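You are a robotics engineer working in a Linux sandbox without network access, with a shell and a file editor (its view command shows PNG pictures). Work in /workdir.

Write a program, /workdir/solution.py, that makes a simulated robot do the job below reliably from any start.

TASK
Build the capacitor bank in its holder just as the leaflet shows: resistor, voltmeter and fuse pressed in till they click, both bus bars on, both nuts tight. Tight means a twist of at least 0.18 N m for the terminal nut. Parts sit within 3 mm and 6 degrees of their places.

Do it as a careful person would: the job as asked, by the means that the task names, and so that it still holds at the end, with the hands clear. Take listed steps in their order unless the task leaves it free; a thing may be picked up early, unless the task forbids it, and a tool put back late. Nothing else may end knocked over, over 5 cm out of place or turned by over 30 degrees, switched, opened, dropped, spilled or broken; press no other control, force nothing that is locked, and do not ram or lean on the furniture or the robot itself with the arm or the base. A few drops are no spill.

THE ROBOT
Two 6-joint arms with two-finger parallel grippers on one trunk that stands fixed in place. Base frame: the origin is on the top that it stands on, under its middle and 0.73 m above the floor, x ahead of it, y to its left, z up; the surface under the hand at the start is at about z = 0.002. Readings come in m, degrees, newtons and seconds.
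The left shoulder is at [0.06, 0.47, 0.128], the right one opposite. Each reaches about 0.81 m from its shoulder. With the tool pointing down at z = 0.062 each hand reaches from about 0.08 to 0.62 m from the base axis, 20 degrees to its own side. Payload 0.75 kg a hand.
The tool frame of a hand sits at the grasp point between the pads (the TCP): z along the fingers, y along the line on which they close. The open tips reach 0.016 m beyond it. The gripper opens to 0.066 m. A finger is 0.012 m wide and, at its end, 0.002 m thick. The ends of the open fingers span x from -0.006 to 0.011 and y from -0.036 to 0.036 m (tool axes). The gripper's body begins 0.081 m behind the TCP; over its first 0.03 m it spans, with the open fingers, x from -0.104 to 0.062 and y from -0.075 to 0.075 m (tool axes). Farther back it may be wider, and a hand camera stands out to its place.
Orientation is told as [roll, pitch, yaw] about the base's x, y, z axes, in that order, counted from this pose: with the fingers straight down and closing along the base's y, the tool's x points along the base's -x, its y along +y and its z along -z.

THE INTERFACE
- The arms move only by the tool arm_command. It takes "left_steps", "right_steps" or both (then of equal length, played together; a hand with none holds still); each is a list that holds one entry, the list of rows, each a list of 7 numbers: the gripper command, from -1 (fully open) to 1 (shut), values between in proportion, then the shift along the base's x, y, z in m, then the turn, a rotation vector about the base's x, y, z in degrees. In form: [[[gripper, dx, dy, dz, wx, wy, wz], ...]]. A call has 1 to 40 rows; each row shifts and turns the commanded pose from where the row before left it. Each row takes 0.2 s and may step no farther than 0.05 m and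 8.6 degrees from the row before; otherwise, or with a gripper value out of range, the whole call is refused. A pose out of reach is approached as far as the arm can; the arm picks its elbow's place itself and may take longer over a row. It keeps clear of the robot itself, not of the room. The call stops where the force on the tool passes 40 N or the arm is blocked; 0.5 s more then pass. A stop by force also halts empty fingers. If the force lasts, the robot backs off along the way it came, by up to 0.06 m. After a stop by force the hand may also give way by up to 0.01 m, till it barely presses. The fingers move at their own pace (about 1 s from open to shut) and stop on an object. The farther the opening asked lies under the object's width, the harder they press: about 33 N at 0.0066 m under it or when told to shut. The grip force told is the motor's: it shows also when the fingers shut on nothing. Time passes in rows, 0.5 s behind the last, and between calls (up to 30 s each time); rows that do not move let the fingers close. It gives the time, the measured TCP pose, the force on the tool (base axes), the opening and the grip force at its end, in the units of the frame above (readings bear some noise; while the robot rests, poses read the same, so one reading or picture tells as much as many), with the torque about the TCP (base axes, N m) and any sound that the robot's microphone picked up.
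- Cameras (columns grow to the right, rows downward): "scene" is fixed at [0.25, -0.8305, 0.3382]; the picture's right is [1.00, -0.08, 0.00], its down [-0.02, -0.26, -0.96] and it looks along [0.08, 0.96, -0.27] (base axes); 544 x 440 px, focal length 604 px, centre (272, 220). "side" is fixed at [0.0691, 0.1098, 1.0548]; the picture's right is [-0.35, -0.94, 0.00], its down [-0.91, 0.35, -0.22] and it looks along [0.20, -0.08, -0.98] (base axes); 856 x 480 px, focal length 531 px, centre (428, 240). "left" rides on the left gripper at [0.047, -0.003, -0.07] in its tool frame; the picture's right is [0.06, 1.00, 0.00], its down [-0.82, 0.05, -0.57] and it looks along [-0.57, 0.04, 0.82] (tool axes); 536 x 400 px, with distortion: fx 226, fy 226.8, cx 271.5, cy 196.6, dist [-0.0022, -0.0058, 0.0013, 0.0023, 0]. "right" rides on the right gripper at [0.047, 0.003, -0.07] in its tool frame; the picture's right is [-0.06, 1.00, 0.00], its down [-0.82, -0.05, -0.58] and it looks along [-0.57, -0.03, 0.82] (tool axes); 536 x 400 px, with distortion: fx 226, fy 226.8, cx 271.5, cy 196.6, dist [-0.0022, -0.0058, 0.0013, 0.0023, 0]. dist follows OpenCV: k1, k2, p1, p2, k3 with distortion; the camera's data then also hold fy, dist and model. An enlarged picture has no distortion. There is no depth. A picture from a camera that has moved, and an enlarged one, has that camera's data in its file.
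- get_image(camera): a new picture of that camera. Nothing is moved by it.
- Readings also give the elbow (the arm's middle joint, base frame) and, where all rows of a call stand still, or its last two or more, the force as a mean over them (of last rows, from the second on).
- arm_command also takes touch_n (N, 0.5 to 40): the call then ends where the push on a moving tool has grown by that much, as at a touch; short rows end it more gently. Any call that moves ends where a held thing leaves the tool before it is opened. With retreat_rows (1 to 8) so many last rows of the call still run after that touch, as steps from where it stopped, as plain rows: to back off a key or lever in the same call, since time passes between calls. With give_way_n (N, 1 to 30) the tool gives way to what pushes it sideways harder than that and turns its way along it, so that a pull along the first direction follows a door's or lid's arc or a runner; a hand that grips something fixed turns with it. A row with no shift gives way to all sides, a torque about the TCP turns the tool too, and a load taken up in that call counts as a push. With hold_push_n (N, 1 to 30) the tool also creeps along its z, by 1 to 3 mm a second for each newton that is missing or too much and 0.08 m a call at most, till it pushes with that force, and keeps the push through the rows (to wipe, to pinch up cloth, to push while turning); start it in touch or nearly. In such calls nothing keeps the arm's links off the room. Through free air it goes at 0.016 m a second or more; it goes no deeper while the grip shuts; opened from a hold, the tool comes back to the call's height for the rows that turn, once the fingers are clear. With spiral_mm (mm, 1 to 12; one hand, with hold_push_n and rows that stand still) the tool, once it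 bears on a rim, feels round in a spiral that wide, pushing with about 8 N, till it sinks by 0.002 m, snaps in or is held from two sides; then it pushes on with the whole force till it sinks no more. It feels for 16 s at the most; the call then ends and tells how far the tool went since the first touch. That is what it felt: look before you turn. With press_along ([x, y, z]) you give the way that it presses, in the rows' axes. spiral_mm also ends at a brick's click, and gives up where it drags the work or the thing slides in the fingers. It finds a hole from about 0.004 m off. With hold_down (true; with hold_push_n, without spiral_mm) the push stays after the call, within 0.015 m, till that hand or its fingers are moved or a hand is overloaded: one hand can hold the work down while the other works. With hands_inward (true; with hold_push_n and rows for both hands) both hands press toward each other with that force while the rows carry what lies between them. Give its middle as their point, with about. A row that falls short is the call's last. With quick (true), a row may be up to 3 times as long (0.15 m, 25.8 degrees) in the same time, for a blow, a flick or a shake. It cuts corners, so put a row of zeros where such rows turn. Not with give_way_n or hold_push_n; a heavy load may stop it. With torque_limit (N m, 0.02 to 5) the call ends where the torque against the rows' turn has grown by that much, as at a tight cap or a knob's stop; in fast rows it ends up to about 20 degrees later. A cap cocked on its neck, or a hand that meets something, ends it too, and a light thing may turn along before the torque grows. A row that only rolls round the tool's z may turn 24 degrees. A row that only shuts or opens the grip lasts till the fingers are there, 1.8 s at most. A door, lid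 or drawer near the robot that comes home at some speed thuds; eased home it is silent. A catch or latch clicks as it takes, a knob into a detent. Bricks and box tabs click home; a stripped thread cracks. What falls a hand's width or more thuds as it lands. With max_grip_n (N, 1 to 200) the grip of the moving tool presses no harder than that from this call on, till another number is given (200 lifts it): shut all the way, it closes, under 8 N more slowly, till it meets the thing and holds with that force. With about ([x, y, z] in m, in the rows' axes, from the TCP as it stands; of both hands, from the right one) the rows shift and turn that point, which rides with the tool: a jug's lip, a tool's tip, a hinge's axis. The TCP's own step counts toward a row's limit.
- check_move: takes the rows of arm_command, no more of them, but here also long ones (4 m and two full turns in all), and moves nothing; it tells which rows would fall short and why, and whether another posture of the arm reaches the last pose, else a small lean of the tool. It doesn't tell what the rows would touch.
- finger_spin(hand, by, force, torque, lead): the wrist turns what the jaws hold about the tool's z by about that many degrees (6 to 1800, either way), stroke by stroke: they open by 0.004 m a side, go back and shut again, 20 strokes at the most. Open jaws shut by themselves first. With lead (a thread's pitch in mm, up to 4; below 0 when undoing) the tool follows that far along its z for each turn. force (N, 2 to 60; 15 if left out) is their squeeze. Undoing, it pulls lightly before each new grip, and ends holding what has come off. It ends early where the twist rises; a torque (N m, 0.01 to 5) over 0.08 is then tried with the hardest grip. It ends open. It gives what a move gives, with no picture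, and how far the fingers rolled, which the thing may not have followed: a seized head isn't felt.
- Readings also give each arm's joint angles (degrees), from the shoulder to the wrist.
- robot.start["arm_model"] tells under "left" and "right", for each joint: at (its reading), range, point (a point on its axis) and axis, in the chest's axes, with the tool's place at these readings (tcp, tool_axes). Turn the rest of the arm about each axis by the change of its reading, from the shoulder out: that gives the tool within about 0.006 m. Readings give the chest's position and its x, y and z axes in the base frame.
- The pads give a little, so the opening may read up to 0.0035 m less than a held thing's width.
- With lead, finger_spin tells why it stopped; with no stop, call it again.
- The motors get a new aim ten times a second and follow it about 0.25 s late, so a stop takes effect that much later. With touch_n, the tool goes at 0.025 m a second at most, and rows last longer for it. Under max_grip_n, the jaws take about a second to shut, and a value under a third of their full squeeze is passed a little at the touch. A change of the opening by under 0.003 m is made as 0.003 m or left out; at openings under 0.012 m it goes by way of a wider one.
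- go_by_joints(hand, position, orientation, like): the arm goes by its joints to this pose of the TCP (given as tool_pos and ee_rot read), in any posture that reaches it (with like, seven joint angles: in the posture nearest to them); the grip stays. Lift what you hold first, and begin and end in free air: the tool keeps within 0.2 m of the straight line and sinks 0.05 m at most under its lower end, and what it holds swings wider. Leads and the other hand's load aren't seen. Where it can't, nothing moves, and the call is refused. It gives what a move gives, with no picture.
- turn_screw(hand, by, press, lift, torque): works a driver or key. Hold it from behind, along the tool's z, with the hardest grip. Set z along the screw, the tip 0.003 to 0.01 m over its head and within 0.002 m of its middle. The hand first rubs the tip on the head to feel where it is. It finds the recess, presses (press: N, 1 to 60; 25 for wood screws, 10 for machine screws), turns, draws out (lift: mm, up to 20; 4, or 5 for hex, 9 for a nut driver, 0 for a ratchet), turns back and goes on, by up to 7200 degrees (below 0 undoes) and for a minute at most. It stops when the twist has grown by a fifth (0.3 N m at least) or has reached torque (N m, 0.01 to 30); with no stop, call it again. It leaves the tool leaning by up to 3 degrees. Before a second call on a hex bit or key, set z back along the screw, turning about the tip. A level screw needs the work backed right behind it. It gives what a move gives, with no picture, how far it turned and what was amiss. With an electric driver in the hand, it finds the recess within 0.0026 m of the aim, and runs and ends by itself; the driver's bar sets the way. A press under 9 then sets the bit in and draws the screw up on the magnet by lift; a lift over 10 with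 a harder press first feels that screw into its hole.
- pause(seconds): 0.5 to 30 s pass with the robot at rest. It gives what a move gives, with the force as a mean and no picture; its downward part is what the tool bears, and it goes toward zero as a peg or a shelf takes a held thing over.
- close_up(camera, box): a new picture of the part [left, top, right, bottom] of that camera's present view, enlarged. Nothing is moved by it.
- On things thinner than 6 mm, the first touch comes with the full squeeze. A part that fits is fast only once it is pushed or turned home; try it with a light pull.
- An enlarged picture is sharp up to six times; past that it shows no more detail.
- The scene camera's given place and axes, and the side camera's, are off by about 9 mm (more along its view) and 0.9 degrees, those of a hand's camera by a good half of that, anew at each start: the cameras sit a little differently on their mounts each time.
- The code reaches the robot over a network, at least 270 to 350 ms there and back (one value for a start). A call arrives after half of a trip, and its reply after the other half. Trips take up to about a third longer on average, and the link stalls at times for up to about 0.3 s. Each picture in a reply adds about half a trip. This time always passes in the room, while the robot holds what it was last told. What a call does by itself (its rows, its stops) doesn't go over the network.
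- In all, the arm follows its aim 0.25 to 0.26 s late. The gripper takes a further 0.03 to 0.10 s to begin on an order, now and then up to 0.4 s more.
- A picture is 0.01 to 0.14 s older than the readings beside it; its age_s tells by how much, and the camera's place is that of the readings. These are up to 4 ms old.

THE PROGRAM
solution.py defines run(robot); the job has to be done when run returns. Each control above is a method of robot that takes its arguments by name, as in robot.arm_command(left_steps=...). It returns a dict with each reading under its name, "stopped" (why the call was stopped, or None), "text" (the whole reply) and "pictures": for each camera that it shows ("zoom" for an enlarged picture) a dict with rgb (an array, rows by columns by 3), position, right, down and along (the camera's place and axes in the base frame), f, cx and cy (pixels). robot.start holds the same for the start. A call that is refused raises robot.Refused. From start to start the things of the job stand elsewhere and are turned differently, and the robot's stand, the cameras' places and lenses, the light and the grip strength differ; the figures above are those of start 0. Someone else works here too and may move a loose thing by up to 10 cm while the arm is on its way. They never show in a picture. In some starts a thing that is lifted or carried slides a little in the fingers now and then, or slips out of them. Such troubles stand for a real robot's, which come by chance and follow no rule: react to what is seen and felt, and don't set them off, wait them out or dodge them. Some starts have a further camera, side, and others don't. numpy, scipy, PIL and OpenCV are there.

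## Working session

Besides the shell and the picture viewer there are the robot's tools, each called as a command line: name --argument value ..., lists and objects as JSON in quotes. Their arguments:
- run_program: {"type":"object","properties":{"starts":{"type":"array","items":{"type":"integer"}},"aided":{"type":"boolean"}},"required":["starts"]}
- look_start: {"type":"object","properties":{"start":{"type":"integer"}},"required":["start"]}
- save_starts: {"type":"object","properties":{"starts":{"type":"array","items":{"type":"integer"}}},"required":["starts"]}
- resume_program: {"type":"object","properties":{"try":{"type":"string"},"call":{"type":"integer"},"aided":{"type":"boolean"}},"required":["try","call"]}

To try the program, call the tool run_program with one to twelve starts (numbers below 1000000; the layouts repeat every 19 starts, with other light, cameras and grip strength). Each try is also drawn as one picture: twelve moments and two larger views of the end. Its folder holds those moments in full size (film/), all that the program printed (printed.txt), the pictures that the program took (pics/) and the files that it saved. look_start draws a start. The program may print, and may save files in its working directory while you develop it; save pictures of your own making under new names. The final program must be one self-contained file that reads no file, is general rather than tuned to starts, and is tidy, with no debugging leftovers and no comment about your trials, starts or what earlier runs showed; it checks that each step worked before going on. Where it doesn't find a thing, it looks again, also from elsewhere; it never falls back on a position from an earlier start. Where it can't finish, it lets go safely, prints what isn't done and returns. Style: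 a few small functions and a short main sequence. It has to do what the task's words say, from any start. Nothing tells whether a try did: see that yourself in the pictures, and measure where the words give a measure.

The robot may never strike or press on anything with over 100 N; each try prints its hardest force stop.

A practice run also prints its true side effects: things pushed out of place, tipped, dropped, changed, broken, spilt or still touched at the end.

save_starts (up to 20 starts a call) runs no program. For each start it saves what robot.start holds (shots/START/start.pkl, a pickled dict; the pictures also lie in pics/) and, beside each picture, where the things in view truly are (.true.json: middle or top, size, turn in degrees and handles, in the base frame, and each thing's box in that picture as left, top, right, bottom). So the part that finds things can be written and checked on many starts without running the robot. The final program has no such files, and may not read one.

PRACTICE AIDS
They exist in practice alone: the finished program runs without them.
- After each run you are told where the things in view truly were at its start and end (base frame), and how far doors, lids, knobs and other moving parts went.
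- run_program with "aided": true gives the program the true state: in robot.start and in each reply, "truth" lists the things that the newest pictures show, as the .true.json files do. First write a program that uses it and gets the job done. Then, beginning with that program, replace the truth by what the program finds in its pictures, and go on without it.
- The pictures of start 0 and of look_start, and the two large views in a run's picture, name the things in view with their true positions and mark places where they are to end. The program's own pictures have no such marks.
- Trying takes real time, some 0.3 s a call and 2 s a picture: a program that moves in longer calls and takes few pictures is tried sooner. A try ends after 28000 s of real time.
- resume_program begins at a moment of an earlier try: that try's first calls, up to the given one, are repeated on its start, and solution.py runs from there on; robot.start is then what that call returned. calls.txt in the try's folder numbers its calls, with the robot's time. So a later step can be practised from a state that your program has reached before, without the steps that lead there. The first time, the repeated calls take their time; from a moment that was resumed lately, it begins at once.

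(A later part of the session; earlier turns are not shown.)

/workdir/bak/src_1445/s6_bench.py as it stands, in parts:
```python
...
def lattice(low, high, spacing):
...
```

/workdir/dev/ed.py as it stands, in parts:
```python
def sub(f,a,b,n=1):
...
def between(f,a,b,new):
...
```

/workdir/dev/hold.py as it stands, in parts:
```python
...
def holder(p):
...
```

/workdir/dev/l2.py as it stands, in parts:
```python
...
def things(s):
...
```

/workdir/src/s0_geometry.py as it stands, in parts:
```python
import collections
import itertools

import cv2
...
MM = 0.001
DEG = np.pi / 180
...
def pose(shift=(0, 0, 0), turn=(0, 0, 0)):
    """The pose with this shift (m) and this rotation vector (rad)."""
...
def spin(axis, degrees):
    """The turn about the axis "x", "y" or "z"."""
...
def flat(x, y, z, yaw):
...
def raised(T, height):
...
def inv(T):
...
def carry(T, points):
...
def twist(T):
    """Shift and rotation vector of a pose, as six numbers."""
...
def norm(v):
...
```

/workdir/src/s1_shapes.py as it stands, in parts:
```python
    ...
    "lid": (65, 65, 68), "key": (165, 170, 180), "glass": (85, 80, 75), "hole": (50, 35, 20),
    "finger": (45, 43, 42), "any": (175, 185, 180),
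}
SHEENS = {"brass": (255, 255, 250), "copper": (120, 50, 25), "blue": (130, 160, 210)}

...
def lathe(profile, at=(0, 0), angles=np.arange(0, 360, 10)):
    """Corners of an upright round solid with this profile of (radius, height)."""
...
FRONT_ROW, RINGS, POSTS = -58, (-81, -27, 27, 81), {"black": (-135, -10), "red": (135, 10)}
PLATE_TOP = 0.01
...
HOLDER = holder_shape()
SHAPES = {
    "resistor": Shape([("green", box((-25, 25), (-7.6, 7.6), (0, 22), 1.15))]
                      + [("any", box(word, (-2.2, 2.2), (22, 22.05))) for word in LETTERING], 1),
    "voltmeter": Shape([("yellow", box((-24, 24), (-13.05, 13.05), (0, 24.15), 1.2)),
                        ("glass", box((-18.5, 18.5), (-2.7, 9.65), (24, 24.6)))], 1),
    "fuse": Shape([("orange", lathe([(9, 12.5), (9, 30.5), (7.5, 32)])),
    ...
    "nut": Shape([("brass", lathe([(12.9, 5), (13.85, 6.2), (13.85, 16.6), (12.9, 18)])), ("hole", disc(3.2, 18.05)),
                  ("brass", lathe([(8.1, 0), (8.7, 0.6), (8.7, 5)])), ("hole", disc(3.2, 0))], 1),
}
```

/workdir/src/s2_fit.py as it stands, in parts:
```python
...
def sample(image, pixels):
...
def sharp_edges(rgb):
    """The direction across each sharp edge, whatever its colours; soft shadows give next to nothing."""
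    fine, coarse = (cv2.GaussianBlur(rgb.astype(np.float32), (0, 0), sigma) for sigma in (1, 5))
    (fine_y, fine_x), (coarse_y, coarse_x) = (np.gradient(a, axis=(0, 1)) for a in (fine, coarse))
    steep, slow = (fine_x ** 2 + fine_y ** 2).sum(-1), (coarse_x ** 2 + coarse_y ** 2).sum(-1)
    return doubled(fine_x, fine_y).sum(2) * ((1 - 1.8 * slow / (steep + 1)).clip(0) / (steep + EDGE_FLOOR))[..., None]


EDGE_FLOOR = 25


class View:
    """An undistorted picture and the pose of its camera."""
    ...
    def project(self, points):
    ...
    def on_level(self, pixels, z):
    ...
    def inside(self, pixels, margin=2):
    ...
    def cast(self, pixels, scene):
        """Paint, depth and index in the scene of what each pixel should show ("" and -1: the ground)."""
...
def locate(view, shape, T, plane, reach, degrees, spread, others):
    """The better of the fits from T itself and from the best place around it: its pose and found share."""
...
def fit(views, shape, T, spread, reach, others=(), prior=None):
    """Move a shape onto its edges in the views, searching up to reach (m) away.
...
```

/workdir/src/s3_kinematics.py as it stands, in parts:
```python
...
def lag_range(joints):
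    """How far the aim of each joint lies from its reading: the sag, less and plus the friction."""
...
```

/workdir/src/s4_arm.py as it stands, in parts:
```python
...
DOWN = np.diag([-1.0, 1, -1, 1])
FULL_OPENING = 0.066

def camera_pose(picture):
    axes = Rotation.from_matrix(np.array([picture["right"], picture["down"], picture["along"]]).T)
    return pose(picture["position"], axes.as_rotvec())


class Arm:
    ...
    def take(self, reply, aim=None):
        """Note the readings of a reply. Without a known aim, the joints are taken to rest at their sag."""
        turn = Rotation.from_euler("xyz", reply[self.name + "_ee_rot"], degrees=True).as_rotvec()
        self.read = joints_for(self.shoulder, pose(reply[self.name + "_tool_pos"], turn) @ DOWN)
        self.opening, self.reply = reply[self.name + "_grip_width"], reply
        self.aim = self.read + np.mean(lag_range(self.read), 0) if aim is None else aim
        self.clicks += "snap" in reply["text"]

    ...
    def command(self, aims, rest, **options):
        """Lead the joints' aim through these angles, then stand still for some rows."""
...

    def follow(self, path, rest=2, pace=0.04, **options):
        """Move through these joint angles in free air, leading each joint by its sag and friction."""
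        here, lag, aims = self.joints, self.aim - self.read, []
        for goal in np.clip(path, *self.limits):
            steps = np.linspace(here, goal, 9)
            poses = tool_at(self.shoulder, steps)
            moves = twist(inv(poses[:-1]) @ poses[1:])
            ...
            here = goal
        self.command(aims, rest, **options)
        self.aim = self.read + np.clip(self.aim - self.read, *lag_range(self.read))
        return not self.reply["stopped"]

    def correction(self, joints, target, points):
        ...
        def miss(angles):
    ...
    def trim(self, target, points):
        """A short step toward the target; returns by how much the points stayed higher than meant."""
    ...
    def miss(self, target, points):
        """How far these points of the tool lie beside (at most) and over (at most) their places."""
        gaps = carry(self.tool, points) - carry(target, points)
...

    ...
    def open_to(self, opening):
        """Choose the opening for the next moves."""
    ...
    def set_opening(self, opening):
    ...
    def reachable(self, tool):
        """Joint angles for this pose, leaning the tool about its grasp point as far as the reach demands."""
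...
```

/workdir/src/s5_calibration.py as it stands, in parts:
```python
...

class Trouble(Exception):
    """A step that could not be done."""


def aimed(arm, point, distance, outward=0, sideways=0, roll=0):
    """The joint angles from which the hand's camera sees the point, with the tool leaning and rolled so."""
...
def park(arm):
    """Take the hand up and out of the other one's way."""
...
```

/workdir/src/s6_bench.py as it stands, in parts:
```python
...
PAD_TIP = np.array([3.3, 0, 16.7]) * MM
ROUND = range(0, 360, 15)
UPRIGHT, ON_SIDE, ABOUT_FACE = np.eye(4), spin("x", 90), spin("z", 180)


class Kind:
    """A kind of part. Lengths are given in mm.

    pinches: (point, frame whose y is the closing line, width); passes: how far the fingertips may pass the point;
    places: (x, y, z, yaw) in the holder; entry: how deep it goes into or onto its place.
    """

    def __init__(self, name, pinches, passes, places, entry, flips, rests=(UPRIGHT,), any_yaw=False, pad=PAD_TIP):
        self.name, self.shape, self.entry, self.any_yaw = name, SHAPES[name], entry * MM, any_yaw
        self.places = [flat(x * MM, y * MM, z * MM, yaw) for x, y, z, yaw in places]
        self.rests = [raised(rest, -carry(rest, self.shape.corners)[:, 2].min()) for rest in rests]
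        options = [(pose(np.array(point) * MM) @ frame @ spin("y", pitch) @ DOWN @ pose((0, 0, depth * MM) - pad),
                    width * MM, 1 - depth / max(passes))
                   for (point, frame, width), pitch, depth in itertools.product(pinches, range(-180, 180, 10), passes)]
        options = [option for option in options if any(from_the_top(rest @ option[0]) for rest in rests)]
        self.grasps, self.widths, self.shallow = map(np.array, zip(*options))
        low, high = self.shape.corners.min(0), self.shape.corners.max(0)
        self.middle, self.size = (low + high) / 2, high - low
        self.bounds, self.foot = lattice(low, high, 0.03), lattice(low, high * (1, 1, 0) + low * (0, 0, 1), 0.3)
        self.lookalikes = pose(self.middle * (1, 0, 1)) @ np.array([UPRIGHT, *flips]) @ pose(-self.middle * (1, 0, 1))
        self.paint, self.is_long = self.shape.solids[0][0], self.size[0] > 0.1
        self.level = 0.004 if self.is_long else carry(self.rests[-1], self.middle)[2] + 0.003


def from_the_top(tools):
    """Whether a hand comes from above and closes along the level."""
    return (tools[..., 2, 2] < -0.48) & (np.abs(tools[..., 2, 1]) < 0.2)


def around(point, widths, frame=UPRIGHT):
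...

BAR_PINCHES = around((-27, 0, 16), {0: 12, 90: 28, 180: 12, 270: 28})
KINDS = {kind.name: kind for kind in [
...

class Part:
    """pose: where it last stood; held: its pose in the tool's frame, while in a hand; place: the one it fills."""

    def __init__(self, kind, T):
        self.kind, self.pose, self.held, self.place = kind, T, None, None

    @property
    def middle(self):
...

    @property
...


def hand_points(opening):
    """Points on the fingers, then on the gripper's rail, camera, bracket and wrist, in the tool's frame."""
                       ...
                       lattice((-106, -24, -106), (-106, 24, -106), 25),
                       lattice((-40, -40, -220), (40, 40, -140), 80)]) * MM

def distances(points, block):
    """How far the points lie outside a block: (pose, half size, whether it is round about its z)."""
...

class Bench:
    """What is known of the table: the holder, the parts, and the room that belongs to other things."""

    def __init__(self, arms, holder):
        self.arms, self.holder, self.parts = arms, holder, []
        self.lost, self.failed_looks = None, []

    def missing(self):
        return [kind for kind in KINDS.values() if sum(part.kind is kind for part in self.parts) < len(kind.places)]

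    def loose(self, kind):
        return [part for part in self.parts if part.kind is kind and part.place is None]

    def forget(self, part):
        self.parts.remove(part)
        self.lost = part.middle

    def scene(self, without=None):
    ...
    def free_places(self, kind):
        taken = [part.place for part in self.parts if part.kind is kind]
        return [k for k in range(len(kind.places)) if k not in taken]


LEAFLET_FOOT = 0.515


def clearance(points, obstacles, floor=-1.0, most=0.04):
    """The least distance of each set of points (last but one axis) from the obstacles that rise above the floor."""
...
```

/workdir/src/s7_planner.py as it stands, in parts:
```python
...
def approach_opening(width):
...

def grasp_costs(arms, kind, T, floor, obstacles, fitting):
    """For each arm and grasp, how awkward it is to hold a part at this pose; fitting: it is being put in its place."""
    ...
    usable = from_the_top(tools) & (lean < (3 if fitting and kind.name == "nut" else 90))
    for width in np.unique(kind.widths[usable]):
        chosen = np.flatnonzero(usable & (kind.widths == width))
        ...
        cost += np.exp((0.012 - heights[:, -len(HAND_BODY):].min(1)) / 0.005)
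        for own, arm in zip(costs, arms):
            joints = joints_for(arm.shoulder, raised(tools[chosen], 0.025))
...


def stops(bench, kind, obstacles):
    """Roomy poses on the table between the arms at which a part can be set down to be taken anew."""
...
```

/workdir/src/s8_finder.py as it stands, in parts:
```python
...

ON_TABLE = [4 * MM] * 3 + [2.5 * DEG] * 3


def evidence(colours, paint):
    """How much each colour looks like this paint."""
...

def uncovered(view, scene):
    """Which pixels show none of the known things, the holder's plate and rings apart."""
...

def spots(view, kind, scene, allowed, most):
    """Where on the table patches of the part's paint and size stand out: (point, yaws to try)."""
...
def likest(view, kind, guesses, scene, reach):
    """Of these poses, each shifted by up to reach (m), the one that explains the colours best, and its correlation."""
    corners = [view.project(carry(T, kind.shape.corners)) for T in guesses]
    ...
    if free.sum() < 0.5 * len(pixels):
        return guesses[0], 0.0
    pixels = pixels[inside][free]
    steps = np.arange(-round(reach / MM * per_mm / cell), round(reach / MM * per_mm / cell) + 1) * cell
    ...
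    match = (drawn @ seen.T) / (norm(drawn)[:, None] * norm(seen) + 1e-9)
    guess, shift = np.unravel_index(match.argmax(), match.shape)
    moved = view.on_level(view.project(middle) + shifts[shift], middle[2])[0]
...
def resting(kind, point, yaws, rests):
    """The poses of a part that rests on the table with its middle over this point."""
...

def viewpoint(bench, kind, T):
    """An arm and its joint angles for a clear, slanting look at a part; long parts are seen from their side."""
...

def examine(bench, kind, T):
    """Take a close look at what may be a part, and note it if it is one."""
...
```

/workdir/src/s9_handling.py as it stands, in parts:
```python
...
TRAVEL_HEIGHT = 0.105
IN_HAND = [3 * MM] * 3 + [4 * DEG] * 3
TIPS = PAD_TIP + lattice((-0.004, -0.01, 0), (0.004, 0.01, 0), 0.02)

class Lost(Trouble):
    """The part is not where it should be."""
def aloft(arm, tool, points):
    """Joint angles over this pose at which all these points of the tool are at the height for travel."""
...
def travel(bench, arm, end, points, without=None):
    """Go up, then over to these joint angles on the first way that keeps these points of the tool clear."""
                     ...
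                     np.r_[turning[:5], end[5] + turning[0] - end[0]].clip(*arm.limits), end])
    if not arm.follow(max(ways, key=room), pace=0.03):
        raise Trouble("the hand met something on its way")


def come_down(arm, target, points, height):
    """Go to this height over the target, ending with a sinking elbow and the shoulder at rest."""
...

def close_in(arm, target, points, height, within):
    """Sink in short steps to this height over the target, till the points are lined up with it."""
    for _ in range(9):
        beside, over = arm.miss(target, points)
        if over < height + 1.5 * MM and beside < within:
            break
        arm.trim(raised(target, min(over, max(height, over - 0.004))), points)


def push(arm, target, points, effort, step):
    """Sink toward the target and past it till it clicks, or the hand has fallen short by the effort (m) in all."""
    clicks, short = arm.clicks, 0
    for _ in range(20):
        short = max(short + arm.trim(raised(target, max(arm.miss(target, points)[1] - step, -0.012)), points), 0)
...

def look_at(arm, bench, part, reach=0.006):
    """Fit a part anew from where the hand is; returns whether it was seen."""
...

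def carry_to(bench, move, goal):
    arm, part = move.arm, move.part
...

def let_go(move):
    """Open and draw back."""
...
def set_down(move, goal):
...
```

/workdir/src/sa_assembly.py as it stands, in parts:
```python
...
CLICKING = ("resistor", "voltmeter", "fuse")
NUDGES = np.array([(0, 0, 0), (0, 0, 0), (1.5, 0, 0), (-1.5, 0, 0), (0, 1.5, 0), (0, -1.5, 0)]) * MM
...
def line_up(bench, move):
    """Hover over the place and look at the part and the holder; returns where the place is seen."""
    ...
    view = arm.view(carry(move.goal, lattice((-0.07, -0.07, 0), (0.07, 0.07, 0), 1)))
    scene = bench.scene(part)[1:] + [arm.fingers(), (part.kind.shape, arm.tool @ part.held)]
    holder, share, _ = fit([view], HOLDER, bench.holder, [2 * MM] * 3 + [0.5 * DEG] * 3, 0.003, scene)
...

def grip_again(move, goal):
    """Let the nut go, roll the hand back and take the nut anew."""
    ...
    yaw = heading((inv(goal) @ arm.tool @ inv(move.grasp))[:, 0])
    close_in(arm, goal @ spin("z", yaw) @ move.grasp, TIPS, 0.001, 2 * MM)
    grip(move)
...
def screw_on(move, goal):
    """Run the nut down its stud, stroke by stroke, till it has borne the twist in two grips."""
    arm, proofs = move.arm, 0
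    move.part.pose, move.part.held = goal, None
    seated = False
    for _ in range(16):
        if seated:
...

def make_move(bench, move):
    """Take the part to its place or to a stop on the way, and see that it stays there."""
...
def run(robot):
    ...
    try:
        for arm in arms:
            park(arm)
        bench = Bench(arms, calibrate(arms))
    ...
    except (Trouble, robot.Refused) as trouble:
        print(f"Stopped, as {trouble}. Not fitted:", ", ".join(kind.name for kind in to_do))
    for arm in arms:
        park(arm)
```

```bash
cd /workdir/dev; python3 - <<'E'
from ed import *
# ---- arm
sub('src/s4_arm.py','''def camera_pose(picture):''','''class Trouble(Exception):
    """A step that could not be done."""


def camera_pose(picture):''')
sub('src/s5_calibration.py','''class Trouble(Exception):
    """A step that could not be done."""


''','')
sub('src/s4_arm.py','''self.clicks += "snap" in reply["text"]''','''self.clicks += reply["text"].count("snap") - reply["text"].count("pop")''')
sub('src/s4_arm.py','''    def follow(self, path, rest=2, pace=0.04, **options):''','''    def follow(self, path, rest=2, pace=0.04):''')
sub('src/s4_arm.py','''        self.command(aims, rest, **options)
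        self.aim = self.read + np.clip(self.aim - self.read, *lag_range(self.read))
        return not self.reply["stopped"]
''','''        self.command(aims, rest)
        self.aim = self.read + np.clip(self.aim - self.read, *lag_range(self.read))
        if self.reply["stopped"]:
            raise Trouble(f"the {self.name} hand was stopped on its way")
''')
sub('src/s4_arm.py','"""How far these points of the tool lie beside (at most) and over (at most) their places."""','"""How far these points of the tool lie beside (at most) and over (in the mean) their places."""')
sub('src/s2_fit.py','''EDGE_FLOOR = 25


''','')
sub('src/s2_fit.py','(steep + EDGE_FLOOR)','(steep + 25)')
# ---- shapes
sub('src/s1_shapes.py','''("brass", lathe([(8.1, 0), (8.7, 0.6), (8.7, 5)]))''','''("boss", lathe([(8.1, 0), (8.7, 0.6), (8.7, 5)]))''')
sub('src/s1_shapes.py','''    "finger": (45, 43, 42), "any"''','''    "boss": (205, 165, 60), "finger": (45, 43, 42), "any"''')
sub('src/s1_shapes.py','''SHEENS = {"brass": (255, 255, 250), ''','''SHEENS = {"brass": (255, 255, 250), "boss": (255, 255, 250), ''')
# ---- bench
between('src/s6_bench.py','class Kind:','def from_the_top','''class Kind:
    """A kind of part. Lengths are given in mm.

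    pinches: (point, frame whose y is the closing line, width); passes: how far the fingertips may pass the point;
    places: (x, y, z, yaw) in the holder; entry: how deep it goes into or onto its place; flips: motions after which
    it looks much the same; rests: how it is laid out on a table; tumbles: how else it may lie after a fall.
    """

    def __init__(self, name, pinches, passes, places, entry, flips, rests, tumbles, any_yaw=False, pad=PAD_TIP):
        self.name, self.shape, self.entry, self.any_yaw = name, SHAPES[name], entry * MM, any_yaw
        self.places = [flat(x * MM, y * MM, z * MM, yaw) for x, y, z, yaw in places]
        self.all_rests = [raised(rest, -carry(rest, self.shape.corners)[:, 2].min()) for rest in rests + tumbles]
        self.rests = self.all_rests[:len(rests)]
        options = [(pose(np.array(point) * MM) @ frame @ spin("y", pitch) @ DOWN @ pose((0, 0, depth * MM) - pad),
                    width * MM, 1 - depth / max(passes))
                   for (point, frame, width), pitch, depth in itertools.product(pinches, range(-180, 180, 10), passes)]
        self.grasps, self.widths, self.shallow = map(np.array, zip(*options))
        low, high = self.shape.corners.min(0), self.shape.corners.max(0)
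        self.middle, self.size = (low + high) / 2, high - low
        self.bounds, self.foot = lattice(low, high, 0.03), lattice(low, high * (1, 1, 0) + low * (0, 0, 1), 0.3)
        self.surround = lattice(low - 0.008, high + 0.008, 0.1)
        self.lookalikes = pose(self.middle * (1, 0, 1)) @ np.array([UPRIGHT, *flips]) @ pose(-self.middle * (1, 0, 1))
        self.paint, self.is_long = self.shape.solids[0][0], self.size[0] > 0.1
        self.level = 0.004 if self.is_long else carry(self.rests[-1], self.middle)[2] + 0.003


''')
sub('src/s6_bench.py','''UPRIGHT, ON_SIDE, ABOUT_FACE = np.eye(4), spin("x", 90), spin("z", 180)''','''UPRIGHT, ON_SIDE, UPSIDE_DOWN, OTHER_SIDE = spin("x", (0, 90, 180, 270))
ON_END, ABOUT_FACE = spin("y", 90), spin("z", 180)''')
between('src/s6_bench.py','BAR_PINCHES =','class Part:','''def bar_kind(name, place):
    pinches = around((-27, 0, 16), {0: 12, 90: 28, 180: 12, 270: 28})
    flips = [pose((x * MM, 0, 0)) @ turn for x in (0, -54, 54) for turn in (UPRIGHT, ABOUT_FACE)][1:]
    return Kind(name, pinches, (7, 3), [place], 11.7, flips, [UPRIGHT], [ON_SIDE, OTHER_SIDE])


KINDS = {kind.name: kind for kind in [
    Kind("resistor", around((0, 0, 14.5), {0: 15, 90: 50, 180: 15, 270: 50})
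         + around((0, 0, 11), {0: 22, 180: 22}, ON_SIDE), (0.5, 3, 5), [(-85, FRONT_ROW, 0, 0)], 6.7,
         [spin(axis, 180) for axis in "xyz"], [UPRIGHT, ON_SIDE], [ON_END]),
    Kind("voltmeter", around((0, 0, 15), {0: 26, 90: 48, 180: 26, 270: 48})
         + around((0, 0, 12.3), {0: 24.5, 180: 24.5}, ON_SIDE), (3, 5.5), [(0, FRONT_ROW, 0, 0)], 6.7,
         [ABOUT_FACE], [UPRIGHT], [ON_SIDE, UPSIDE_DOWN, OTHER_SIDE, ON_END]),
    Kind("fuse", around((0, 0, 21), dict.fromkeys(ROUND, 18)), (2.5, 6), [(85, FRONT_ROW, 0, 0)], 11.8,
         [UPSIDE_DOWN], [UPRIGHT, ON_SIDE], [], any_yaw=True),
    Kind("can", around((0, 0, 42), dict.fromkeys(ROUND, 40)), (8,), [(x, 0, 0, 0) for x in RINGS], 14,
         spin("z", range(10, 360, 10)), [UPRIGHT], [ON_SIDE]),
    bar_kind("black bar", (-27, -10, 63.3, 0)),
    bar_kind("red bar", (27, 10, 63.3, 180)),
    Kind("nut", around((0, 0, 11.5), dict.fromkeys(ROUND, 27.5)), (6,), [(*at, 66.3, 0) for at in POSTS.values()],
         8.7, [], [UPRIGHT], [ON_SIDE, UPSIDE_DOWN], any_yaw=True, pad=PAD_TIP * (0, 1, 1)),
]}


def levelled(T):
    """The pose, turned about its origin so that one of its axes is upright, if that axis nearly is."""
    axis = np.abs(T[2, :3]).argmax()
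    turn = np.cross(T[:3, axis] * np.sign(T[2, axis]), (0, 0, 1))
    return pose(T[:3, 3]) @ pose(turn=turn * (norm(turn) < 8 * DEG)) @ pose(-T[:3, 3]) @ T


''')
sub('src/s6_bench.py','''        self.kind, self.pose, self.held, self.place = kind, T, None, None
''','''        self.kind, self.pose, self.held, self.place = kind, T, None, None
        self.is_touched = False
''')
sub('src/s6_bench.py','''                       lattice((-40, -40, -220), (40, 40, -140), 80)]) * MM''','''                       lathe([(52, z) for z in range(-110, -281, -34)], angles=np.arange(0, 360, 30))]) * MM''')
between('src/s6_bench.py','class Bench:','    def missing','''class Bench:
    """What is known of the table: the holder, the parts, and the room that belongs to other things.

    lost: where a part was last seen; is_upset: a part may have fallen; mishaps: poses of the tool that went wrong.
    """

    def __init__(self, arms, holder):
        self.arms, self.holder, self.parts = arms, holder, []
        self.lost, self.is_upset, self.mishaps, self.failed_looks = None, False, [], []

''')
sub('src/s6_bench.py','''        self.lost = part.middle
''','''        self.lost, self.is_upset = part.middle, self.is_upset or part.is_touched

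    def floor(self, point):
        """The height of the table or of the holder's plate under this point."""
        x, y, _ = carry(inv(self.holder), point) / MM
        return PLATE_TOP if abs(x) < 155 and -82 < y < 38 else MM
''')
sub('src/s6_bench.py','''        return [k for k in range(len(kind.places)) if k not in taken]
''','''        return {k: self.holder @ T for k, T in enumerate(kind.places) if k not in taken}

    def entered_place(self, part):
        """The free place in or on which the part already stands, if any."""
        kind = part.kind
        for k, goal in self.free_places(kind).items():
            off = twist(inv(goal) @ part.pose)
            tilt = np.arccos(min(goal[:3, 2] @ part.pose[:3, 2], 1)) if kind.any_yaw else norm(off[3:])
            if norm(off[:2]) < 0.005 and abs(off[2]) < kind.entry + 0.004 and tilt < 10 * DEG:
                return k
''')
sub('src/s6_bench.py','''LEAFLET_FOOT = 0.515


''','')
sub('src/s6_bench.py','''ROUND = range(0, 360, 15)
''','''LEAFLET_FOOT = 0.515
ROUND = range(0, 360, 15)
''')
# ---- planner
between('src/s7_planner.py','def grasp_costs','    for width in','''def grasp_costs(bench, kind, T, floor, obstacles, fitting):
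    """For each arm and grasp, how awkward it is to hold a part at this pose; fitting: it is being put in its place."""
    arms, tools = bench.arms, T @ kind.grasps
    lean = np.arccos(np.clip(-tools[:, 2, 2], -1, 1)) / DEG
    costs = np.full((len(arms), len(tools)), np.inf)
    usable = from_the_top(tools) & (lean < (3 if fitting and kind.name == "nut" else 90))
''')
sub('src/s7_planner.py','''        for own, arm in zip(costs, arms):''','''        for mishap in bench.mishaps:
            cost += 0.6 * np.exp(-norm(twist(inv(mishap) @ tools[chosen]) / np.repeat((0.03, 25 * DEG), 3)) ** 2)
        for own, arm in zip(costs, arms):''')
between('src/s7_planner.py','def stops',None,'''def stops(bench, part, obstacles):
    """Roomy poses on the table between the arms at which a part can be set down to be taken anew."""
    kind, mat_edge = part.kind, bench.holder[0, 3] - 0.166
    rests = kind.all_rests[:2] if part.pose[2, 2] < 0.5 else kind.rests[:1]
    for x, y in itertools.product((0.15, 0.245), (-0.1, 0, 0.1)):
        spots = lattice((x - 0.03, y - 0.04, 0), (x + 0.03, y + 0.04, 0), 0.011)
        dislike = 0.2 * norm(spots - (x, y, 0)) + 0.02 * (np.abs(spots[:, 0] - mat_edge) < 0.02)
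        for turned in resting(kind, (0, 0, MM), np.arange(0, 360, 30), rests):
            room = clearance(spots[:, None] + carry(turned, kind.bounds), obstacles, 0.002, 0.03)
            best = np.argmax(room - dislike)
            if room[best] > 0.01:
                yield pose(spots[best]) @ turned


STOP_COST = 1.5
Move = collections.namedtuple("Move", "cost part arm grasp width goal place")


def plan(bench, part):
    """The first move of the easiest way to bring the part to a free place; place is None for a stop on the table."""
    kind, obstacles, entered = part.kind, bench.obstacles(part), bench.entered_place(part)
    goals = [(T @ spin("z", yaw), k) for k, T in bench.free_places(kind).items()
             for yaw in (ROUND if kind.any_yaw else [0])]
    if entered is not None:
        goals = [min(goals, key=lambda goal: (goal[1] != entered, norm(twist(inv(goal[0]) @ part.pose)[3:])))]
    taking = grasp_costs(bench, kind, part.pose, part.bottom, obstacles, False)
    totals = np.array([grasp_costs(bench, kind, T, T[2, 3] + 0.0067 * (kind.name != "nut"), obstacles, True)
                       for T, _ in goals])
    if entered is None and (taking + totals).min() > STOP_COST + 1:
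        places = list(stops(bench, part, obstacles))
        costs = np.array([grasp_costs(bench, kind, T, 0, obstacles, False) for T in places]).reshape(-1, *taking.shape)
        direct = onward = totals.min(0)
        for _ in range(4):
            via = costs + (costs + onward).min((1, 2), keepdims=True) + STOP_COST
            onward = np.minimum(direct, via.min(0, initial=np.inf))
        goals, totals = goals + [(T, None) for T in places], np.concatenate([totals, via])
    totals = totals + taking
    goal, arm, grasp = np.unravel_index(totals.argmin(), totals.shape)
    return Move(totals.min(), part, bench.arms[arm], kind.grasps[grasp], kind.widths[grasp], *goals[goal])
''')
E
cat pl.py
```

```text
import os,time
os.environ['SRC']='s[0-9]_*.py'
import core
from core import *
exec(open('/workdir/dev/truthpose.py').read())
from l2 import things
HH=pickle.load(open('/workdir/dev/HH.pkl','rb'))
def A(n,y):
    a=Arm.__new__(Arm); a.name=n; a.shoulder=np.array([.06,y,.128]); a.offsets=np.zeros(6); return a
arms=[A('left',.47),A('right',-.47)]
def bench_of(s):
    H=HH[s]; b=Bench(arms,flat(H[0,3],H[1,3],PLATE_TOP,heading(H[:,0])))
    b.parts=[truth_part(t) for t in things(s) if t['name'] in NAMES]
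    return b
def lean(T): return round(np.degrees(np.arccos(min(1,-T[2,2])))*(1 if T[2,0]<0 else -1))
if __name__=='__main__':
  for s in map(int,sys.argv[1:]):
    b=bench_of(s); out=[]; t0=time.time(); n=0
    for name,kind in KINDS.items():
        for _ in kind.places:
            ps=[p for p in b.parts if p.kind is kind and p.place is None]
            if not ps: out.append(name+' MISSING'); continue
            m=min((plan(b,p) for p in ps),key=lambda m:m.cost); n+=len(ps); p=m.part; txt=f'{name[:3]} {m.cost:.1f}:'
            for k in range(5):
                if not np.isfinite(m.cost): break
                c=clearance(carry(p.pose@m.grasp,hand_points(approach_opening(m.width))),b.obstacles(p),p.bottom)
                txt+=f' {m.arm.name[0].upper()}{"w" if kind.is_long and m.width>.02 else ""}{lean(p.pose@m.grasp)}>{lean(m.goal@m.grasp)}'+(f'(c{c*1000:.0f})' if c<.008 else '')
                p.pose,p.place=m.goal,m.place
                if m.place is not None: break
                m=plan(b,p); n+=1
            out.append(txt)
    print(s,f'{(time.time()-t0)/n:.1f}s',' | '.join(out),flush=True)
```

```bash
cd /workdir/dev; python3 - <<'E'
from ed import *
F='src/s8_finder.py'
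sub(F,'''ON_TABLE = [4 * MM] * 3 + [2.5 * DEG] * 3
''','''ON_TABLE = [4 * MM] * 3 + [2.5 * DEG] * 3
SEEN = 0.55
''')
sub(F,'''def uncovered(view, scene):''','''def has_its_colour(view, kind, T, scene):
    """Whether the picture has the part's main hue where the part should be."""
    pixels = view.project(carry(T, lattice(kind.middle - kind.size / 2, kind.middle + kind.size / 2, 0.004)))
    paints, _, owners = view.cast(pixels, [(kind.shape, T)] + scene)
    pixels = pixels[(paints == kind.paint) & (owners == 0) & view.inside(pixels)]
    if kind.paint == "black" or not len(pixels):
        return len(pixels) > 0
    colour = np.median(sample(view.features, pixels), (0, 1))
    return evidence(colour, kind.paint) > 0.02 + 0.3 * norm(colour[:2])


def uncovered(view, scene):''')
sub(F,'def spots(view, kind, scene, allowed, most):','def spots(view, kind, scene, allowed, most):')
sub(F,'''    """Of these poses, each shifted by up to reach (m), the one that explains the colours best, and its correlation."""''',
'''    """These poses, each shifted by up to reach (m) to explain the colours best, with their correlations, best first."""''')
sub(F,'''        return guesses[0], 0.0
''','''        return [(guesses[0], 0.0)]
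''')
between(F,'    guess, shift = np.unravel_index(match.argmax()','def viewpoint','''    moves = view.on_level(view.project(middle) + shifts[match.argmax(1)], middle[2]) - middle
    return [(pose(moves[k]) @ guesses[k], match[k].max()) for k in np.argsort(-match.max(1), kind="stable")]


def resting(kind, point, yaws, rests):
    """The poses of a part that rests with its middle over this point of a level surface."""
    poses = np.array([spin("z", yaw) @ rest for rest in rests
                      for yaw in (yaws[:1] if kind.any_yaw and abs(rest[2, 2]) > 0.9 else yaws)])
    poses[:, :3, 3] += point - carry(poses, kind.middle) * (1, 1, 0)
    return poses


def guess_pose(bench, view, kind, point, yaws, scene):
    """How a part of this kind may lie near the point: poses and their correlations, best first."""
    rests = kind.all_rests if bench.is_upset else kind.rests
    guesses = resting(kind, np.r_[point[:2], bench.floor(point)], yaws, rests)
    return likest(view, kind, guesses, scene, 0.005 + 0.2 * min(kind.size[0], 0.05))


def settle(view, kind, T, scene):
    """A part that rests at about this pose, fitted to the picture: its pose and found share."""
    return locate(view, kind.shape, levelled(T), pose(carry(T, kind.middle)), 0.01, 3 if kind.is_long else 20,
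                  ON_TABLE, scene)


def likeliest(view, kind, guesses, scene):
    """Of these (pose, correlation), the one whose colours and outline agree best: pose, correlation and share."""
    fits = [(*settle(view, kind, T, scene), match) for T, match in guesses]
    T, share, match = max(fits, key=lambda found: found[1] + found[2])
    return T, match, share


''')
between(F,'def examine',None,'''def close_look(bench, kind, T):
    """A picture of what lies at this pose, taken from near by, and the known things that may hide it."""
    cost, arm, joints = viewpoint(bench, kind, T)
    if cost > 8:
        raise Trouble(f"the {kind.name} cannot be seen from near by")
    travel(bench, arm, joints, hand_points(arm.open_to(FULL_OPENING)))
    around_it = carry(T, kind.middle) + lattice(-np.ones(3), np.ones(3), 2) * (0.012 + kind.size.max() / 2)
    return arm.view(around_it), bench.scene() + [arm.fingers()]


def examine(bench, kind, T):
    """Take a close look at what may be a part, and note it if it is one."""
    view, scene = close_look(bench, kind, T)
    middle = carry(T, kind.middle)
    near = spots(view, kind, scene, lambda p: norm(p - middle) < 0.13, 1) if kind.is_long else [(middle, np.array(ROUND))]
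    for point, yaws in near:
        T = likeliest(view, kind, guess_pose(bench, view, kind, point, yaws, scene)[:1 + 3 * bench.is_upset], scene)[0]
        lookalikes = likest(view, kind, T @ kind.lookalikes, scene, 0.001)
        T, match, share = likeliest(view, kind, lookalikes[:3 if kind.is_long else 1], scene)
        if share > 0.7 and match > 0.45 and has_its_colour(view, kind, T, scene):
            return bench.parts.append(Part(kind, T))
    bench.failed_looks.append(view.camera[:3, 3])


def place_seen(bench, view, goal, others):
    """Where this picture shows a place of the holder."""
    holder, share, _ = fit([view], HOLDER, bench.holder, [2 * MM] * 3 + [0.5 * DEG] * 3, 0.003, others)
    return holder @ inv(bench.holder) @ goal if share > 0.5 else goal


def look_into(bench, kind, goal):
    """Look whether a part stands in or on this place; notes and returns it if so."""
    view, scene = close_look(bench, kind, goal)
    seen = place_seen(bench, view, goal, scene[1:] + [(kind.shape, goal)])
    T, share = max((settle(view, kind, raised(seen, height), scene) for height in (0, 0.7 * kind.entry)),
                   key=lambda found: found[1])
    if share > SEEN and has_its_colour(view, kind, T, scene):
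        bench.parts.append(Part(kind, goal @ inv(seen) @ T))
        return bench.parts[-1]
    bench.failed_looks.append(view.camera[:3, 3])


def overlook(bench, arm, joints):
    """A wide picture from there, and the fingers in it."""
    travel(bench, arm, joints, hand_points(arm.open_to(FULL_OPENING)))
    return arm.view(), arm.fingers()


def glimpses(bench, kind, views, radius):
    """Poses at which these pictures may show a part of this kind, the likeliest first.

    Beyond the job's own stretch of the table, only this radius around the place of a lost part counts.
    """
    def is_own(places):
        return np.abs(places[..., 1] - bench.holder[1, 3] - 0.04) < 0.41

    def allowed(places):
        x, y = places[..., 0], places[..., 1] - bench.holder[1, 3]
        strayed = bench.lost is not None and norm((places - bench.lost)[..., :2]) < radius
        return (x > 0.03) & (x < np.where(np.abs(y) < 0.11, LEAFLET_FOOT, 0.6)) & (is_own(places) | strayed)

    found = []
    for view, fingers in views:
        scene = bench.scene() + [fingers]
        for point, yaws in spots(view, kind, scene, allowed, 2 + len(kind.places)):
            T, match = guess_pose(bench, view, kind, point, yaws, scene)[0]
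            T, share, _ = fit([view], kind.shape, T, ON_TABLE, 0.004, scene)
            if match + share > 1 and match > 0.3:
                found.append((match + share + is_own(point), T))
    return [T for _, T in sorted(found, key=lambda f: -f[0])]


def searches(bench):
    """Rounds of looks: first around the place where a part was lost, then over the whole table in several ways."""
    def over(x, y, roll=0):
        arm = bench.arms[int(y < 0)]
        return arm, arm.reachable(flat(x, y, 0.27, roll) @ DOWN)

    if bench.lost is not None:
        arm = bench.arms[int(bench.lost[1] < 0)]
        yield [(arm, aimed(arm, bench.lost * (1, 1, 0), 0.27, 0, 0, roll)) for roll in (-45, 45)]
    for rows in (((0.11, 0.2), (0.28, 0.2), (0.44, 0.18)), ((0.44, 0.3), (0.36, 0.06), (0.2, 0.08), (0.22, 0.36))):
        yield [over(x, side * y) for side in (1, -1) for x, y in rows[::side]]
    yield [over(x, side * y, -side * 90) for side in (1, -1) for x in (0.18, 0.4) for y in (0.04, 0.2, 0.38)]


def search_views(bench, kind, views, radius):
    """Examine what these pictures suggest, till no part of this kind is missing."""
    tried = []
    for T in glimpses(bench, kind, views, radius):
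        middle = carry(T, kind.middle)
        known = [distances(middle, (p.pose @ pose(p.kind.middle), p.kind.size / 2, False)) < 0.003 for p in bench.parts]
        if kind in bench.missing() and not any(known + [norm(middle - point) < 0.015 for point in tried]):
            tried.append(middle)
            with contextlib.suppress(Trouble):
                examine(bench, kind, T)


def find_parts(bench):
    """Look till every part is known, or every way of looking has been tried."""
    for kind in bench.missing() if bench.lost is not None else []:
        for goal in bench.free_places(kind).values():
            if norm((carry(goal, kind.middle) - bench.lost)[:2]) < 0.025:
                look_into(bench, kind, goal)
    for count, looks in enumerate(searches(bench)):
        views = [overlook(bench, arm, joints) for arm, joints in looks if bench.missing()]
        for kind in sorted(bench.missing(), key=lambda kind: -kind.size.max()):
            search_views(bench, kind, views, 0.13 + 0.08 * count)
    bench.lost = None
''')
sub('src/s0_geometry.py','import collections\n','import collections\nimport contextlib\n')

F='src/s9_handling.py'
sub(F,'''IN_HAND = [3 * MM] * 3 + [4 * DEG] * 3
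''','''IN_HAND = np.array([(3 * MM, MM, 3 * MM), (2 * DEG, 4 * DEG, 2 * DEG)])
''')
sub(F,'''    if not arm.follow(max(ways, key=room), pace=0.03):
        raise Trouble("the hand met something on its way")
''','''    arm.follow(max(ways, key=room), pace=0.03)
''')
between(F,'def close_in','def push','''def close_in(arm, target, points, height, within):
    """Go in short steps to this height over the target, till the points are lined up with it."""
    for _ in range(9):
        beside, over = arm.miss(target, points)
        if -2 * MM < over - height < 1.5 * MM and beside < within:
            return
        arm.trim(raised(target, max(min(over, height), over - 0.004, height - MM)), points)
    beside, over = arm.miss(target, points)
    if beside > 0.005 or over > height + 0.005:
        raise Trouble("something is in the hand's way")


''')
between(F,'def look_at','def carry_to','''def look_at(arm, bench, part):
    """Fit a part anew from where the hand is; returns how far (m) it lies from where it was thought to."""
    kind = part.kind
    T, share = settle(arm.view(carry(part.pose, kind.surround)), kind, part.pose, bench.scene(part) + [arm.fingers()])
    if share < SEEN:
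        raise Lost(f"the {kind.name} is not where it was")
    part.pose, before = T, part.middle
    return norm(part.middle - before)


def grip(move):
    move.part.is_touched = True
    move.arm.set_opening(0)
    if abs(move.arm.opening + 0.001 - move.width) > 0.004:
        raise Lost(f"the fingers missed the {move.part.kind.name}")


def take(bench, move):
    """Look at the part twice on the way down, and grip it."""
    arm, part = move.arm, move.part
    hand = hand_points(arm.open_to(approach_opening(move.width)))
    travel(bench, arm, aloft(arm, part.pose @ move.grasp @ pose((0, 0, -0.07)), hand), hand, part)
    if look_at(arm, bench, part) > 0.008:
        raise Trouble(f"the {part.kind.name} has moved")
    arm.follow([arm.reachable(part.pose @ move.grasp @ pose((0, 0, -0.045)))])
    look_at(arm, bench, part)
    target = part.pose @ move.grasp
    come_down(arm, target, TIPS, 0.007)
    close_in(arm, target, TIPS, 0, 1.3 * MM)
    grip(move)
    part.held = inv(arm.tool) @ part.pose


def is_holding(move):
    return move.part.held is not None and move.arm.opening > move.width - 0.008


def check_hold(move):
    """See how the part lies in the fingers now; it can slide and turn along their faces."""
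    arm, part, kind = move.arm, move.part, move.part.kind
    if not is_holding(move):
        raise Lost(f"the {kind.name} slipped out of the fingers")
    slid = twist(part.held @ move.grasp) * (1, 0, 1, 0, 1, 0)
    held = pose(slid[:3], slid[3:]) @ inv(move.grasp)
    view, spread = arm.view(carry(arm.tool @ held, kind.surround)), np.sqrt(IN_HAND ** 2 @ held[:3, :3] ** 2).ravel()
    faces = arm.tool @ pose(PAD_TIP / 2) @ ON_SIDE
    T, share = locate(view, kind.shape, arm.tool @ held, faces, 0.009, 20, spread, [arm.fingers()])
    if share < 0.45:
        raise Trouble(f"the {kind.name} is not seen in the hand")
    part.held = inv(arm.tool) @ T


''')
sub(F,'''def let_go(move):''','''def bring(bench, move):
    """Lift the part and carry it over its goal, with a look at it before and after."""
    move.arm.follow([move.arm.reachable(raised(move.arm.tool, 0.025))], pace=0.01)
    check_hold(move)
    carry_to(bench, move, move.goal)
    check_hold(move)


def let_go(move):''')

F='src/sa_assembly.py'
between(F,'    scene = bench.scene(part)[1:]','def grip_again','''    others = bench.scene(part)[1:] + [arm.fingers(), (part.kind.shape, arm.tool @ part.held)]
    return place_seen(bench, view, move.goal, others)


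def press(move, goal):
    """Push the held part straight down into this place; returns whether it went in."""
    arm, kind = move.arm, move.part.kind
    target, points = goal @ inv(move.part.held), carry(move.part.held, kind.foot)
    if kind.name in CLICKING:
        return push(arm, target, points, 0.032, 0.005)
    push(arm, target, points, 0.007, 0.005)
    return arm.miss(target, points)[1] < (kind.entry + MM if kind.name == "nut" else 0.004)


def insert(bench, move):
    """Bring the gripped part into its place, a little to one side or the other if it catches; returns that place."""
    arm, part, kind = move.arm, move.part, move.part.kind
    below = raised(levelled(part.pose), move.goal[2, 3] - part.pose[2, 3])
    if bench.entered_place(part) == move.place and press(move, below):
        return below
    bring(bench, move)
    for nudge in NUDGES:
        goal = pose(nudge) @ line_up(bench, move)
        close_in(arm, goal @ inv(part.held), carry(part.held, kind.foot), kind.entry + 0.002, 0.8 * MM)
        if press(move, goal):
            return goal
    raise Trouble(f"the {kind.name} does not go into its place")


''')
sub(F,'TIPS, 0.001, 2 * MM)','TIPS, 0.002, 2 * MM)')
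sub(F,'''    arm, proofs = move.arm, 0
    move.part.pose, move.part.held = goal, None
    seated = False
    for _ in range(16):''','''    arm, proofs, seated = move.arm, 0, False
    move.part.pose, move.part.held = goal, None
    for _ in range(24):''')
between(F,'def make_move','def run','''def fit_in(bench, move):
    """Put the part into its place, and see that it stays there."""
    arm, kind, clicks = move.arm, move.part.kind, move.arm.clicks
    take(bench, move)
    goal = insert(bench, move)
    if kind.name == "nut":
        screw_on(move, goal)
    let_go(move)
    part = move.part
    if kind.name not in CLICKING:
        bench.parts.remove(part)
        part = look_into(bench, kind, move.goal)
        if part is None:
            raise Lost(f"the {kind.name} is not seen in its place")
    if arm.clicks <= clicks if kind.name in CLICKING else carry(inv(move.goal) @ part.pose, kind.foot)[:, 2].max() > 0.0045:
        raise Trouble(f"the {kind.name} does not sit in its place")
    part.pose, part.place = move.goal, move.place


def put_aside(bench, move):
    """Set the part down at a stop on its way, and see how it stands there."""
    part, was_upright = move.part, move.part.pose[2, 2] > 0.9
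    take(bench, move)
    bring(bench, move)
    set_down(move, move.goal)
    look_at(move.arm, bench, part)
    if bench.is_upset and not was_upright:
        bench.parts.remove(part)
        examine(bench, part.kind, part.pose)


def recover(bench, move, is_lost):
    """After a trouble, put back what is still held, open the fingers, and note what is no longer known."""
    part = move.part
    bench.mishaps += [part.pose @ move.grasp, move.goal @ move.grasp]
    if is_holding(move):
        with contextlib.suppress(Trouble):
            carry_to(bench, move, part.pose)
            set_down(move, part.pose)
    is_lost = is_lost or part.held is not None
    with contextlib.suppress(Trouble):
        if move.arm.grip > 0.99:
            let_go(move)
    if is_lost:
        bench.forget(part)


def install(bench, kind):
    """Fill one place of this kind, trying anew after each trouble; what lies on the holder is taken first."""
    to_fill, misses = len(bench.free_places(kind)), 0
    for _ in range(16):
        if bench.lost is not None or not bench.loose(kind):
            with contextlib.suppress(Trouble):
                find_parts(bench)
        moves = [move for move in (plan(bench, part) for part in bench.loose(kind)) if move.cost < np.inf]
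        if not moves and misses:
            raise Trouble(f"no {kind.name} is found within reach")
        if not moves:
            bench.is_upset, misses = True, 1
            continue
        move = min(moves, key=lambda m: (-bench.floor(m.part.middle), m.cost))
        try:
            move.part.is_touched = False
            (put_aside if move.place is None else fit_in)(bench, move)
        except (Trouble, move.arm.robot.Refused) as trouble:
            print("trying again:", trouble)
            recover(bench, move, isinstance(trouble, Lost))
        if len(bench.free_places(kind)) < to_fill:
            return
    raise Trouble(f"the {kind.name} could not be fitted")


''')
sub(F,'''    for arm in arms:
        park(arm)''' + '\n' if False else '''Not fitted:", ", ".join(kind.name for kind in to_do))
    for arm in arms:
        park(arm)''','''Not fitted:", ", ".join(kind.name for kind in to_do))
    for arm in arms:
        with contextlib.suppress(Trouble, robot.Refused):
            park(arm)''')
sub('src/s6_bench.py','''        self.parts.remove(part)
        self.lost, self.is_upset''','''        self.parts = [other for other in self.parts if other is not part]
        self.lost, self.is_upset''')
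E
cd /workdir/dev; OMP_NUM_THREADS=1 timeout 560 python3 pl.py 0 1 2 3 4 5 6 7 8 9 > /tmp/p1.txt & cd /workdir/dev;  OMP_NUM_THREADS=1 timeout 560 python3 pl.py 10 11 12 13 14 15 16 17 18 > /tmp/p2.txt; wait; cat /tmp/p1.txt /tmp/p2.txt
```

```text
0 1.5s res 10.4: L30>30 L-40>50 L0>0 | vol 0.6: R0>0 | fus 10.2: R20>20 R50>-40 | can 0.1: L0>0 | can 0.4: L10>10 | can 1.3: L20>20 | can 2.0: L-10>-10 R0>0 | bla 3.7: R20>20 L0>0 | red 0.3: R0>0 | nut 0.2: R0>0 | nut 2.2: R-10>-10 L0>0
1 1.7s res 9.1: L0>0 L-40>50(c7) L0>0 | vol 0.9: R0>0 | fus 11.7: L-20>-20(c5) L50>-40 | can 0.1: L0>0 | can 0.4: R-10>-10 | can 1.9: L10>10 R0>0 | can 2.1: L10>10 | bla 0.9: L0>0 | red 7.1: Rw30>30 R0>0 | nut 0.2: R0>0 | nut 2.1: R0>0 L0>0
2 2.0s res 9.1: L10>10 R50>-40 L0>0 | vol 0.4: R0>0 | fus 8.2: R50>-40(c5) R0>0 | can 0.1: L0>0 | can 0.2: L0>0 | can 0.8: L10>10 | can 2.9: L-30>-30 R0>0 | bla 0.3: L0>0 | red 1.2: R0>0 | nut 0.3: R0>0 | nut 2.5: R10>10 L0>0
3 2.5s res 8.5: L0>0 L-40>50 L0>0 | vol 0.4: R0>0 | fus 9.2: R10>10 R50>-40 R0>0 | can 0.2: L0>0 | can 0.3: R10>10 | can 0.6: L10>10 | can 3.2: L-30>-30 R0>0 | bla 1.7: L0>0 | red 0.3: R0>0 | nut 1.3: R0>0 | nut 5.2: R-30>-30 R10>10 L0>0
4 3.1s res 8.8: R20>20 L50>-40 R0>0 | vol 0.9: R0>0 | fus 9.3: R10>10 R50>-40 R0>0 | can 0.1: R0>0 | can 1.5: L20>20 | can 2.1: L-10>-10 R0>0 | can 2.1: L-10>-10 R0>0 | bla 2.7: R-20>-20 | red 0.8: R0>0 | nut 0.2: R0>0 | nut 2.9: R10>10 L0>0
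5 1.4s res 10.1: R10>10 R-40>50 L0>0 | vol 0.5: R0>0 | fus 9.8: L-10>-10 L50>-40 | can 0.1: L0>0 | can 0.1: L0>0 | can 0.3: R0>0 | can 0.4: L0>0 | bla 1.6: L-20>-20 | red 1.5: R-10>-10 | nut 0.2: R0>0 | nut 2.6: L10>10 L0>0
6 2.0s res 8.7: R-10>-10 L-40>50 L0>0 | vol 0.3: R0>0 | fus 10.5: R-10>-10(c4) R50>-40 R0>0 | can 0.2: L0>0 | can 0.9: L-10>-10 | can 2.2: L-20>-20 | can 2.3: L-20>-20 R0>0 | bla 3.7: L-30>-30 L10>10 | red 2.5: R-20>-20 | nut 0.4: R0>0 | nut 3.2: R-10>-10 L0>0
7 1.3s res 9.6: R0>0 L-40>50(c5) L0>0 | vol 1.1: R10>10 | fus 12.6: L20>20 L-40>50 | can 0.1: L0>0 | can 0.1: L0>0 | can 0.3: L0>0 | can 1.3: L-10>-10 | bla 1.6: L-10>-10 | red 3.3: R-10>-10 R-10>-10 | nut 0.2: R0>0 | nut 2.7: L-10>-10 L0>0
8 1.3s res 7.0: L50>-40(c7) L0>0 | vol 1.9: R10>10 | fus 8.4: R0>0 R50>-40 R0>0 | can 0.1: L0>0 | can 0.1: L0>0 | can 0.4: L0>0 | can 2.2: L10>10 | bla 2.8: L10>10 | red 7.1: Rw-20>-20 R10>10 | nut 0.2: R0>0 | nut 2.1: R0>0 L0>0
9 1.7s res 9.1: R10>10 L-40>50 L0>0 | vol 0.9: R0>0 | fus 9.5: R10>10 R50>-40 R0>0 | can 0.1: L0>0 | can 0.4: L10>10 | can 1.5: L-20>-20 | can 2.1: L-10>-10 R0>0 | bla 0.4: L0>0 | red 0.8: R0>0 | nut 0.9: R0>0 | nut 3.5: L10>10(c8) L0>0
10 1.9s res 9.0: R10>10 R-40>50 L0>0 | vol 1.1: R10>10 | fus 9.1: R0>0 R50>-40 | can 0.1: L0>0 | can 0.1: L0>0 | can 0.8: L-10>-10 | can 3.5: L-20>-20 L10>10 | bla 2.7: L-20>-20 | red 1.5: L10>10 | nut 0.2: R0>0 | nut 0.2: L0>0
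11 1.8s res 9.4: R50>-40(c7) R10>10 | vol 0.3: R0>0 | fus 10.4: R-20>-20 R50>-40 R0>0 | can 0.1: L0>0 | can 0.4: L10>10 | can 1.8: L-20>-20 | can 2.9: L-30>-30 R0>0 | bla 0.8: L0>0 | red 5.5: L40>40 | nut 1.1: R0>0 | nut 2.8: R10>10 L0>0
12 1.2s res 10.1: R0>0 R-40>50 L0>0 | vol 0.7: L0>0 | fus 7.6: R50>-40 R0>0 | can 0.1: L0>0 | can 0.1: L0>0 | can 0.2: L0>0 | can 1.8: L10>10 | bla 1.9: L-10>-10 | red 1.3: R-10>-10 | nut 0.2: R0>0 | nut 0.4: L0>0
13 1.0s res 7.6: R-40>50(c6) L0>0 | vol 3.9: R-20>-20 L0>0 | fus 9.6: R-10>-10 R50>-40 | can 0.1: L0>0 | can 0.1: L0>0 | can 0.3: L0>0 | can 1.4: L10>10 | bla 1.0: L0>0 | red 1.8: R10>10(c7) | nut 0.2: R0>0 | nut 2.7: L-20>-20 L0>0
14 1.4s res 11.6: L10>10 R50>-40 L0>0 | vol 2.6: R-10>-10 | fus 10.9: R-30>-30 R50>-40 | can 0.1: L0>0 | can 0.2: L0>0 | can 0.3: L0>0 | can 3.6: L-30>-30 R0>0 | bla 0.5: L0>0 | red 1.4: R10>10 | nut 0.2: R0>0 | nut 2.8: R10>10 L0>0
15 1.8s res 6.8: R-40>50 L0>0 | vol 1.3: L10>10 | fus 8.6: L0>0 R50>-40 R0>0 | can 0.1: R0>0 | can 0.3: L10>10 | can 1.4: L-10>-10 | can 2.4: L-10>-10 R0>0 | bla 3.7: L-20>-20 L10>10 | red 1.3: R-10>-10 | nut 0.2: R0>0 | nut 3.5: R-10>-10 L0>0
16 1.9s res 9.4: L-20>-20 L-40>50 L0>0 | vol 3.6: R20>20(c6) L0>0 | fus 7.8: R50>-40(c7) R0>0 | can 0.1: L0>0 | can 0.4: L-10>-10 | can 1.4: L-10>-10 | can 3.0: L-30>-30 R0>0 | bla 0.4: L0>0 | red 8.8: Rw30>30 R-10>-10 | nut 0.2: R0>0 | nut 2.0: R10>10 L0>0
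17 1.0s res 9.5: L-10>-10 L-40>50 L0>0 | vol 1.4: R-10>-10 | fus 11.1: R0>0 R50>-40(c8) | can 0.1: L0>0 | can 0.1: L0>0 | can 0.2: L0>0 | can 1.1: L10>10 | bla 0.4: L0>0 | red 1.4: R-10>-10 | nut 0.3: R0>0 | nut 2.1: R-10>-10 L0>0
18 1.4s res 10.5: R20>20 R50>-40 L10>10 | vol 0.4: R0>0 | fus 6.7: R50>-40 R0>0 | can 0.2: L0>0 | can 0.7: L-10>-10 | can 2.5: L-20>-20 | can 3.0: L-30>-30 R0>0 | bla 1.0: L10>10 | red 1.2: R0>0 | nut 0.2: R0>0 | nut 2.1: R10>10 L0>0
```

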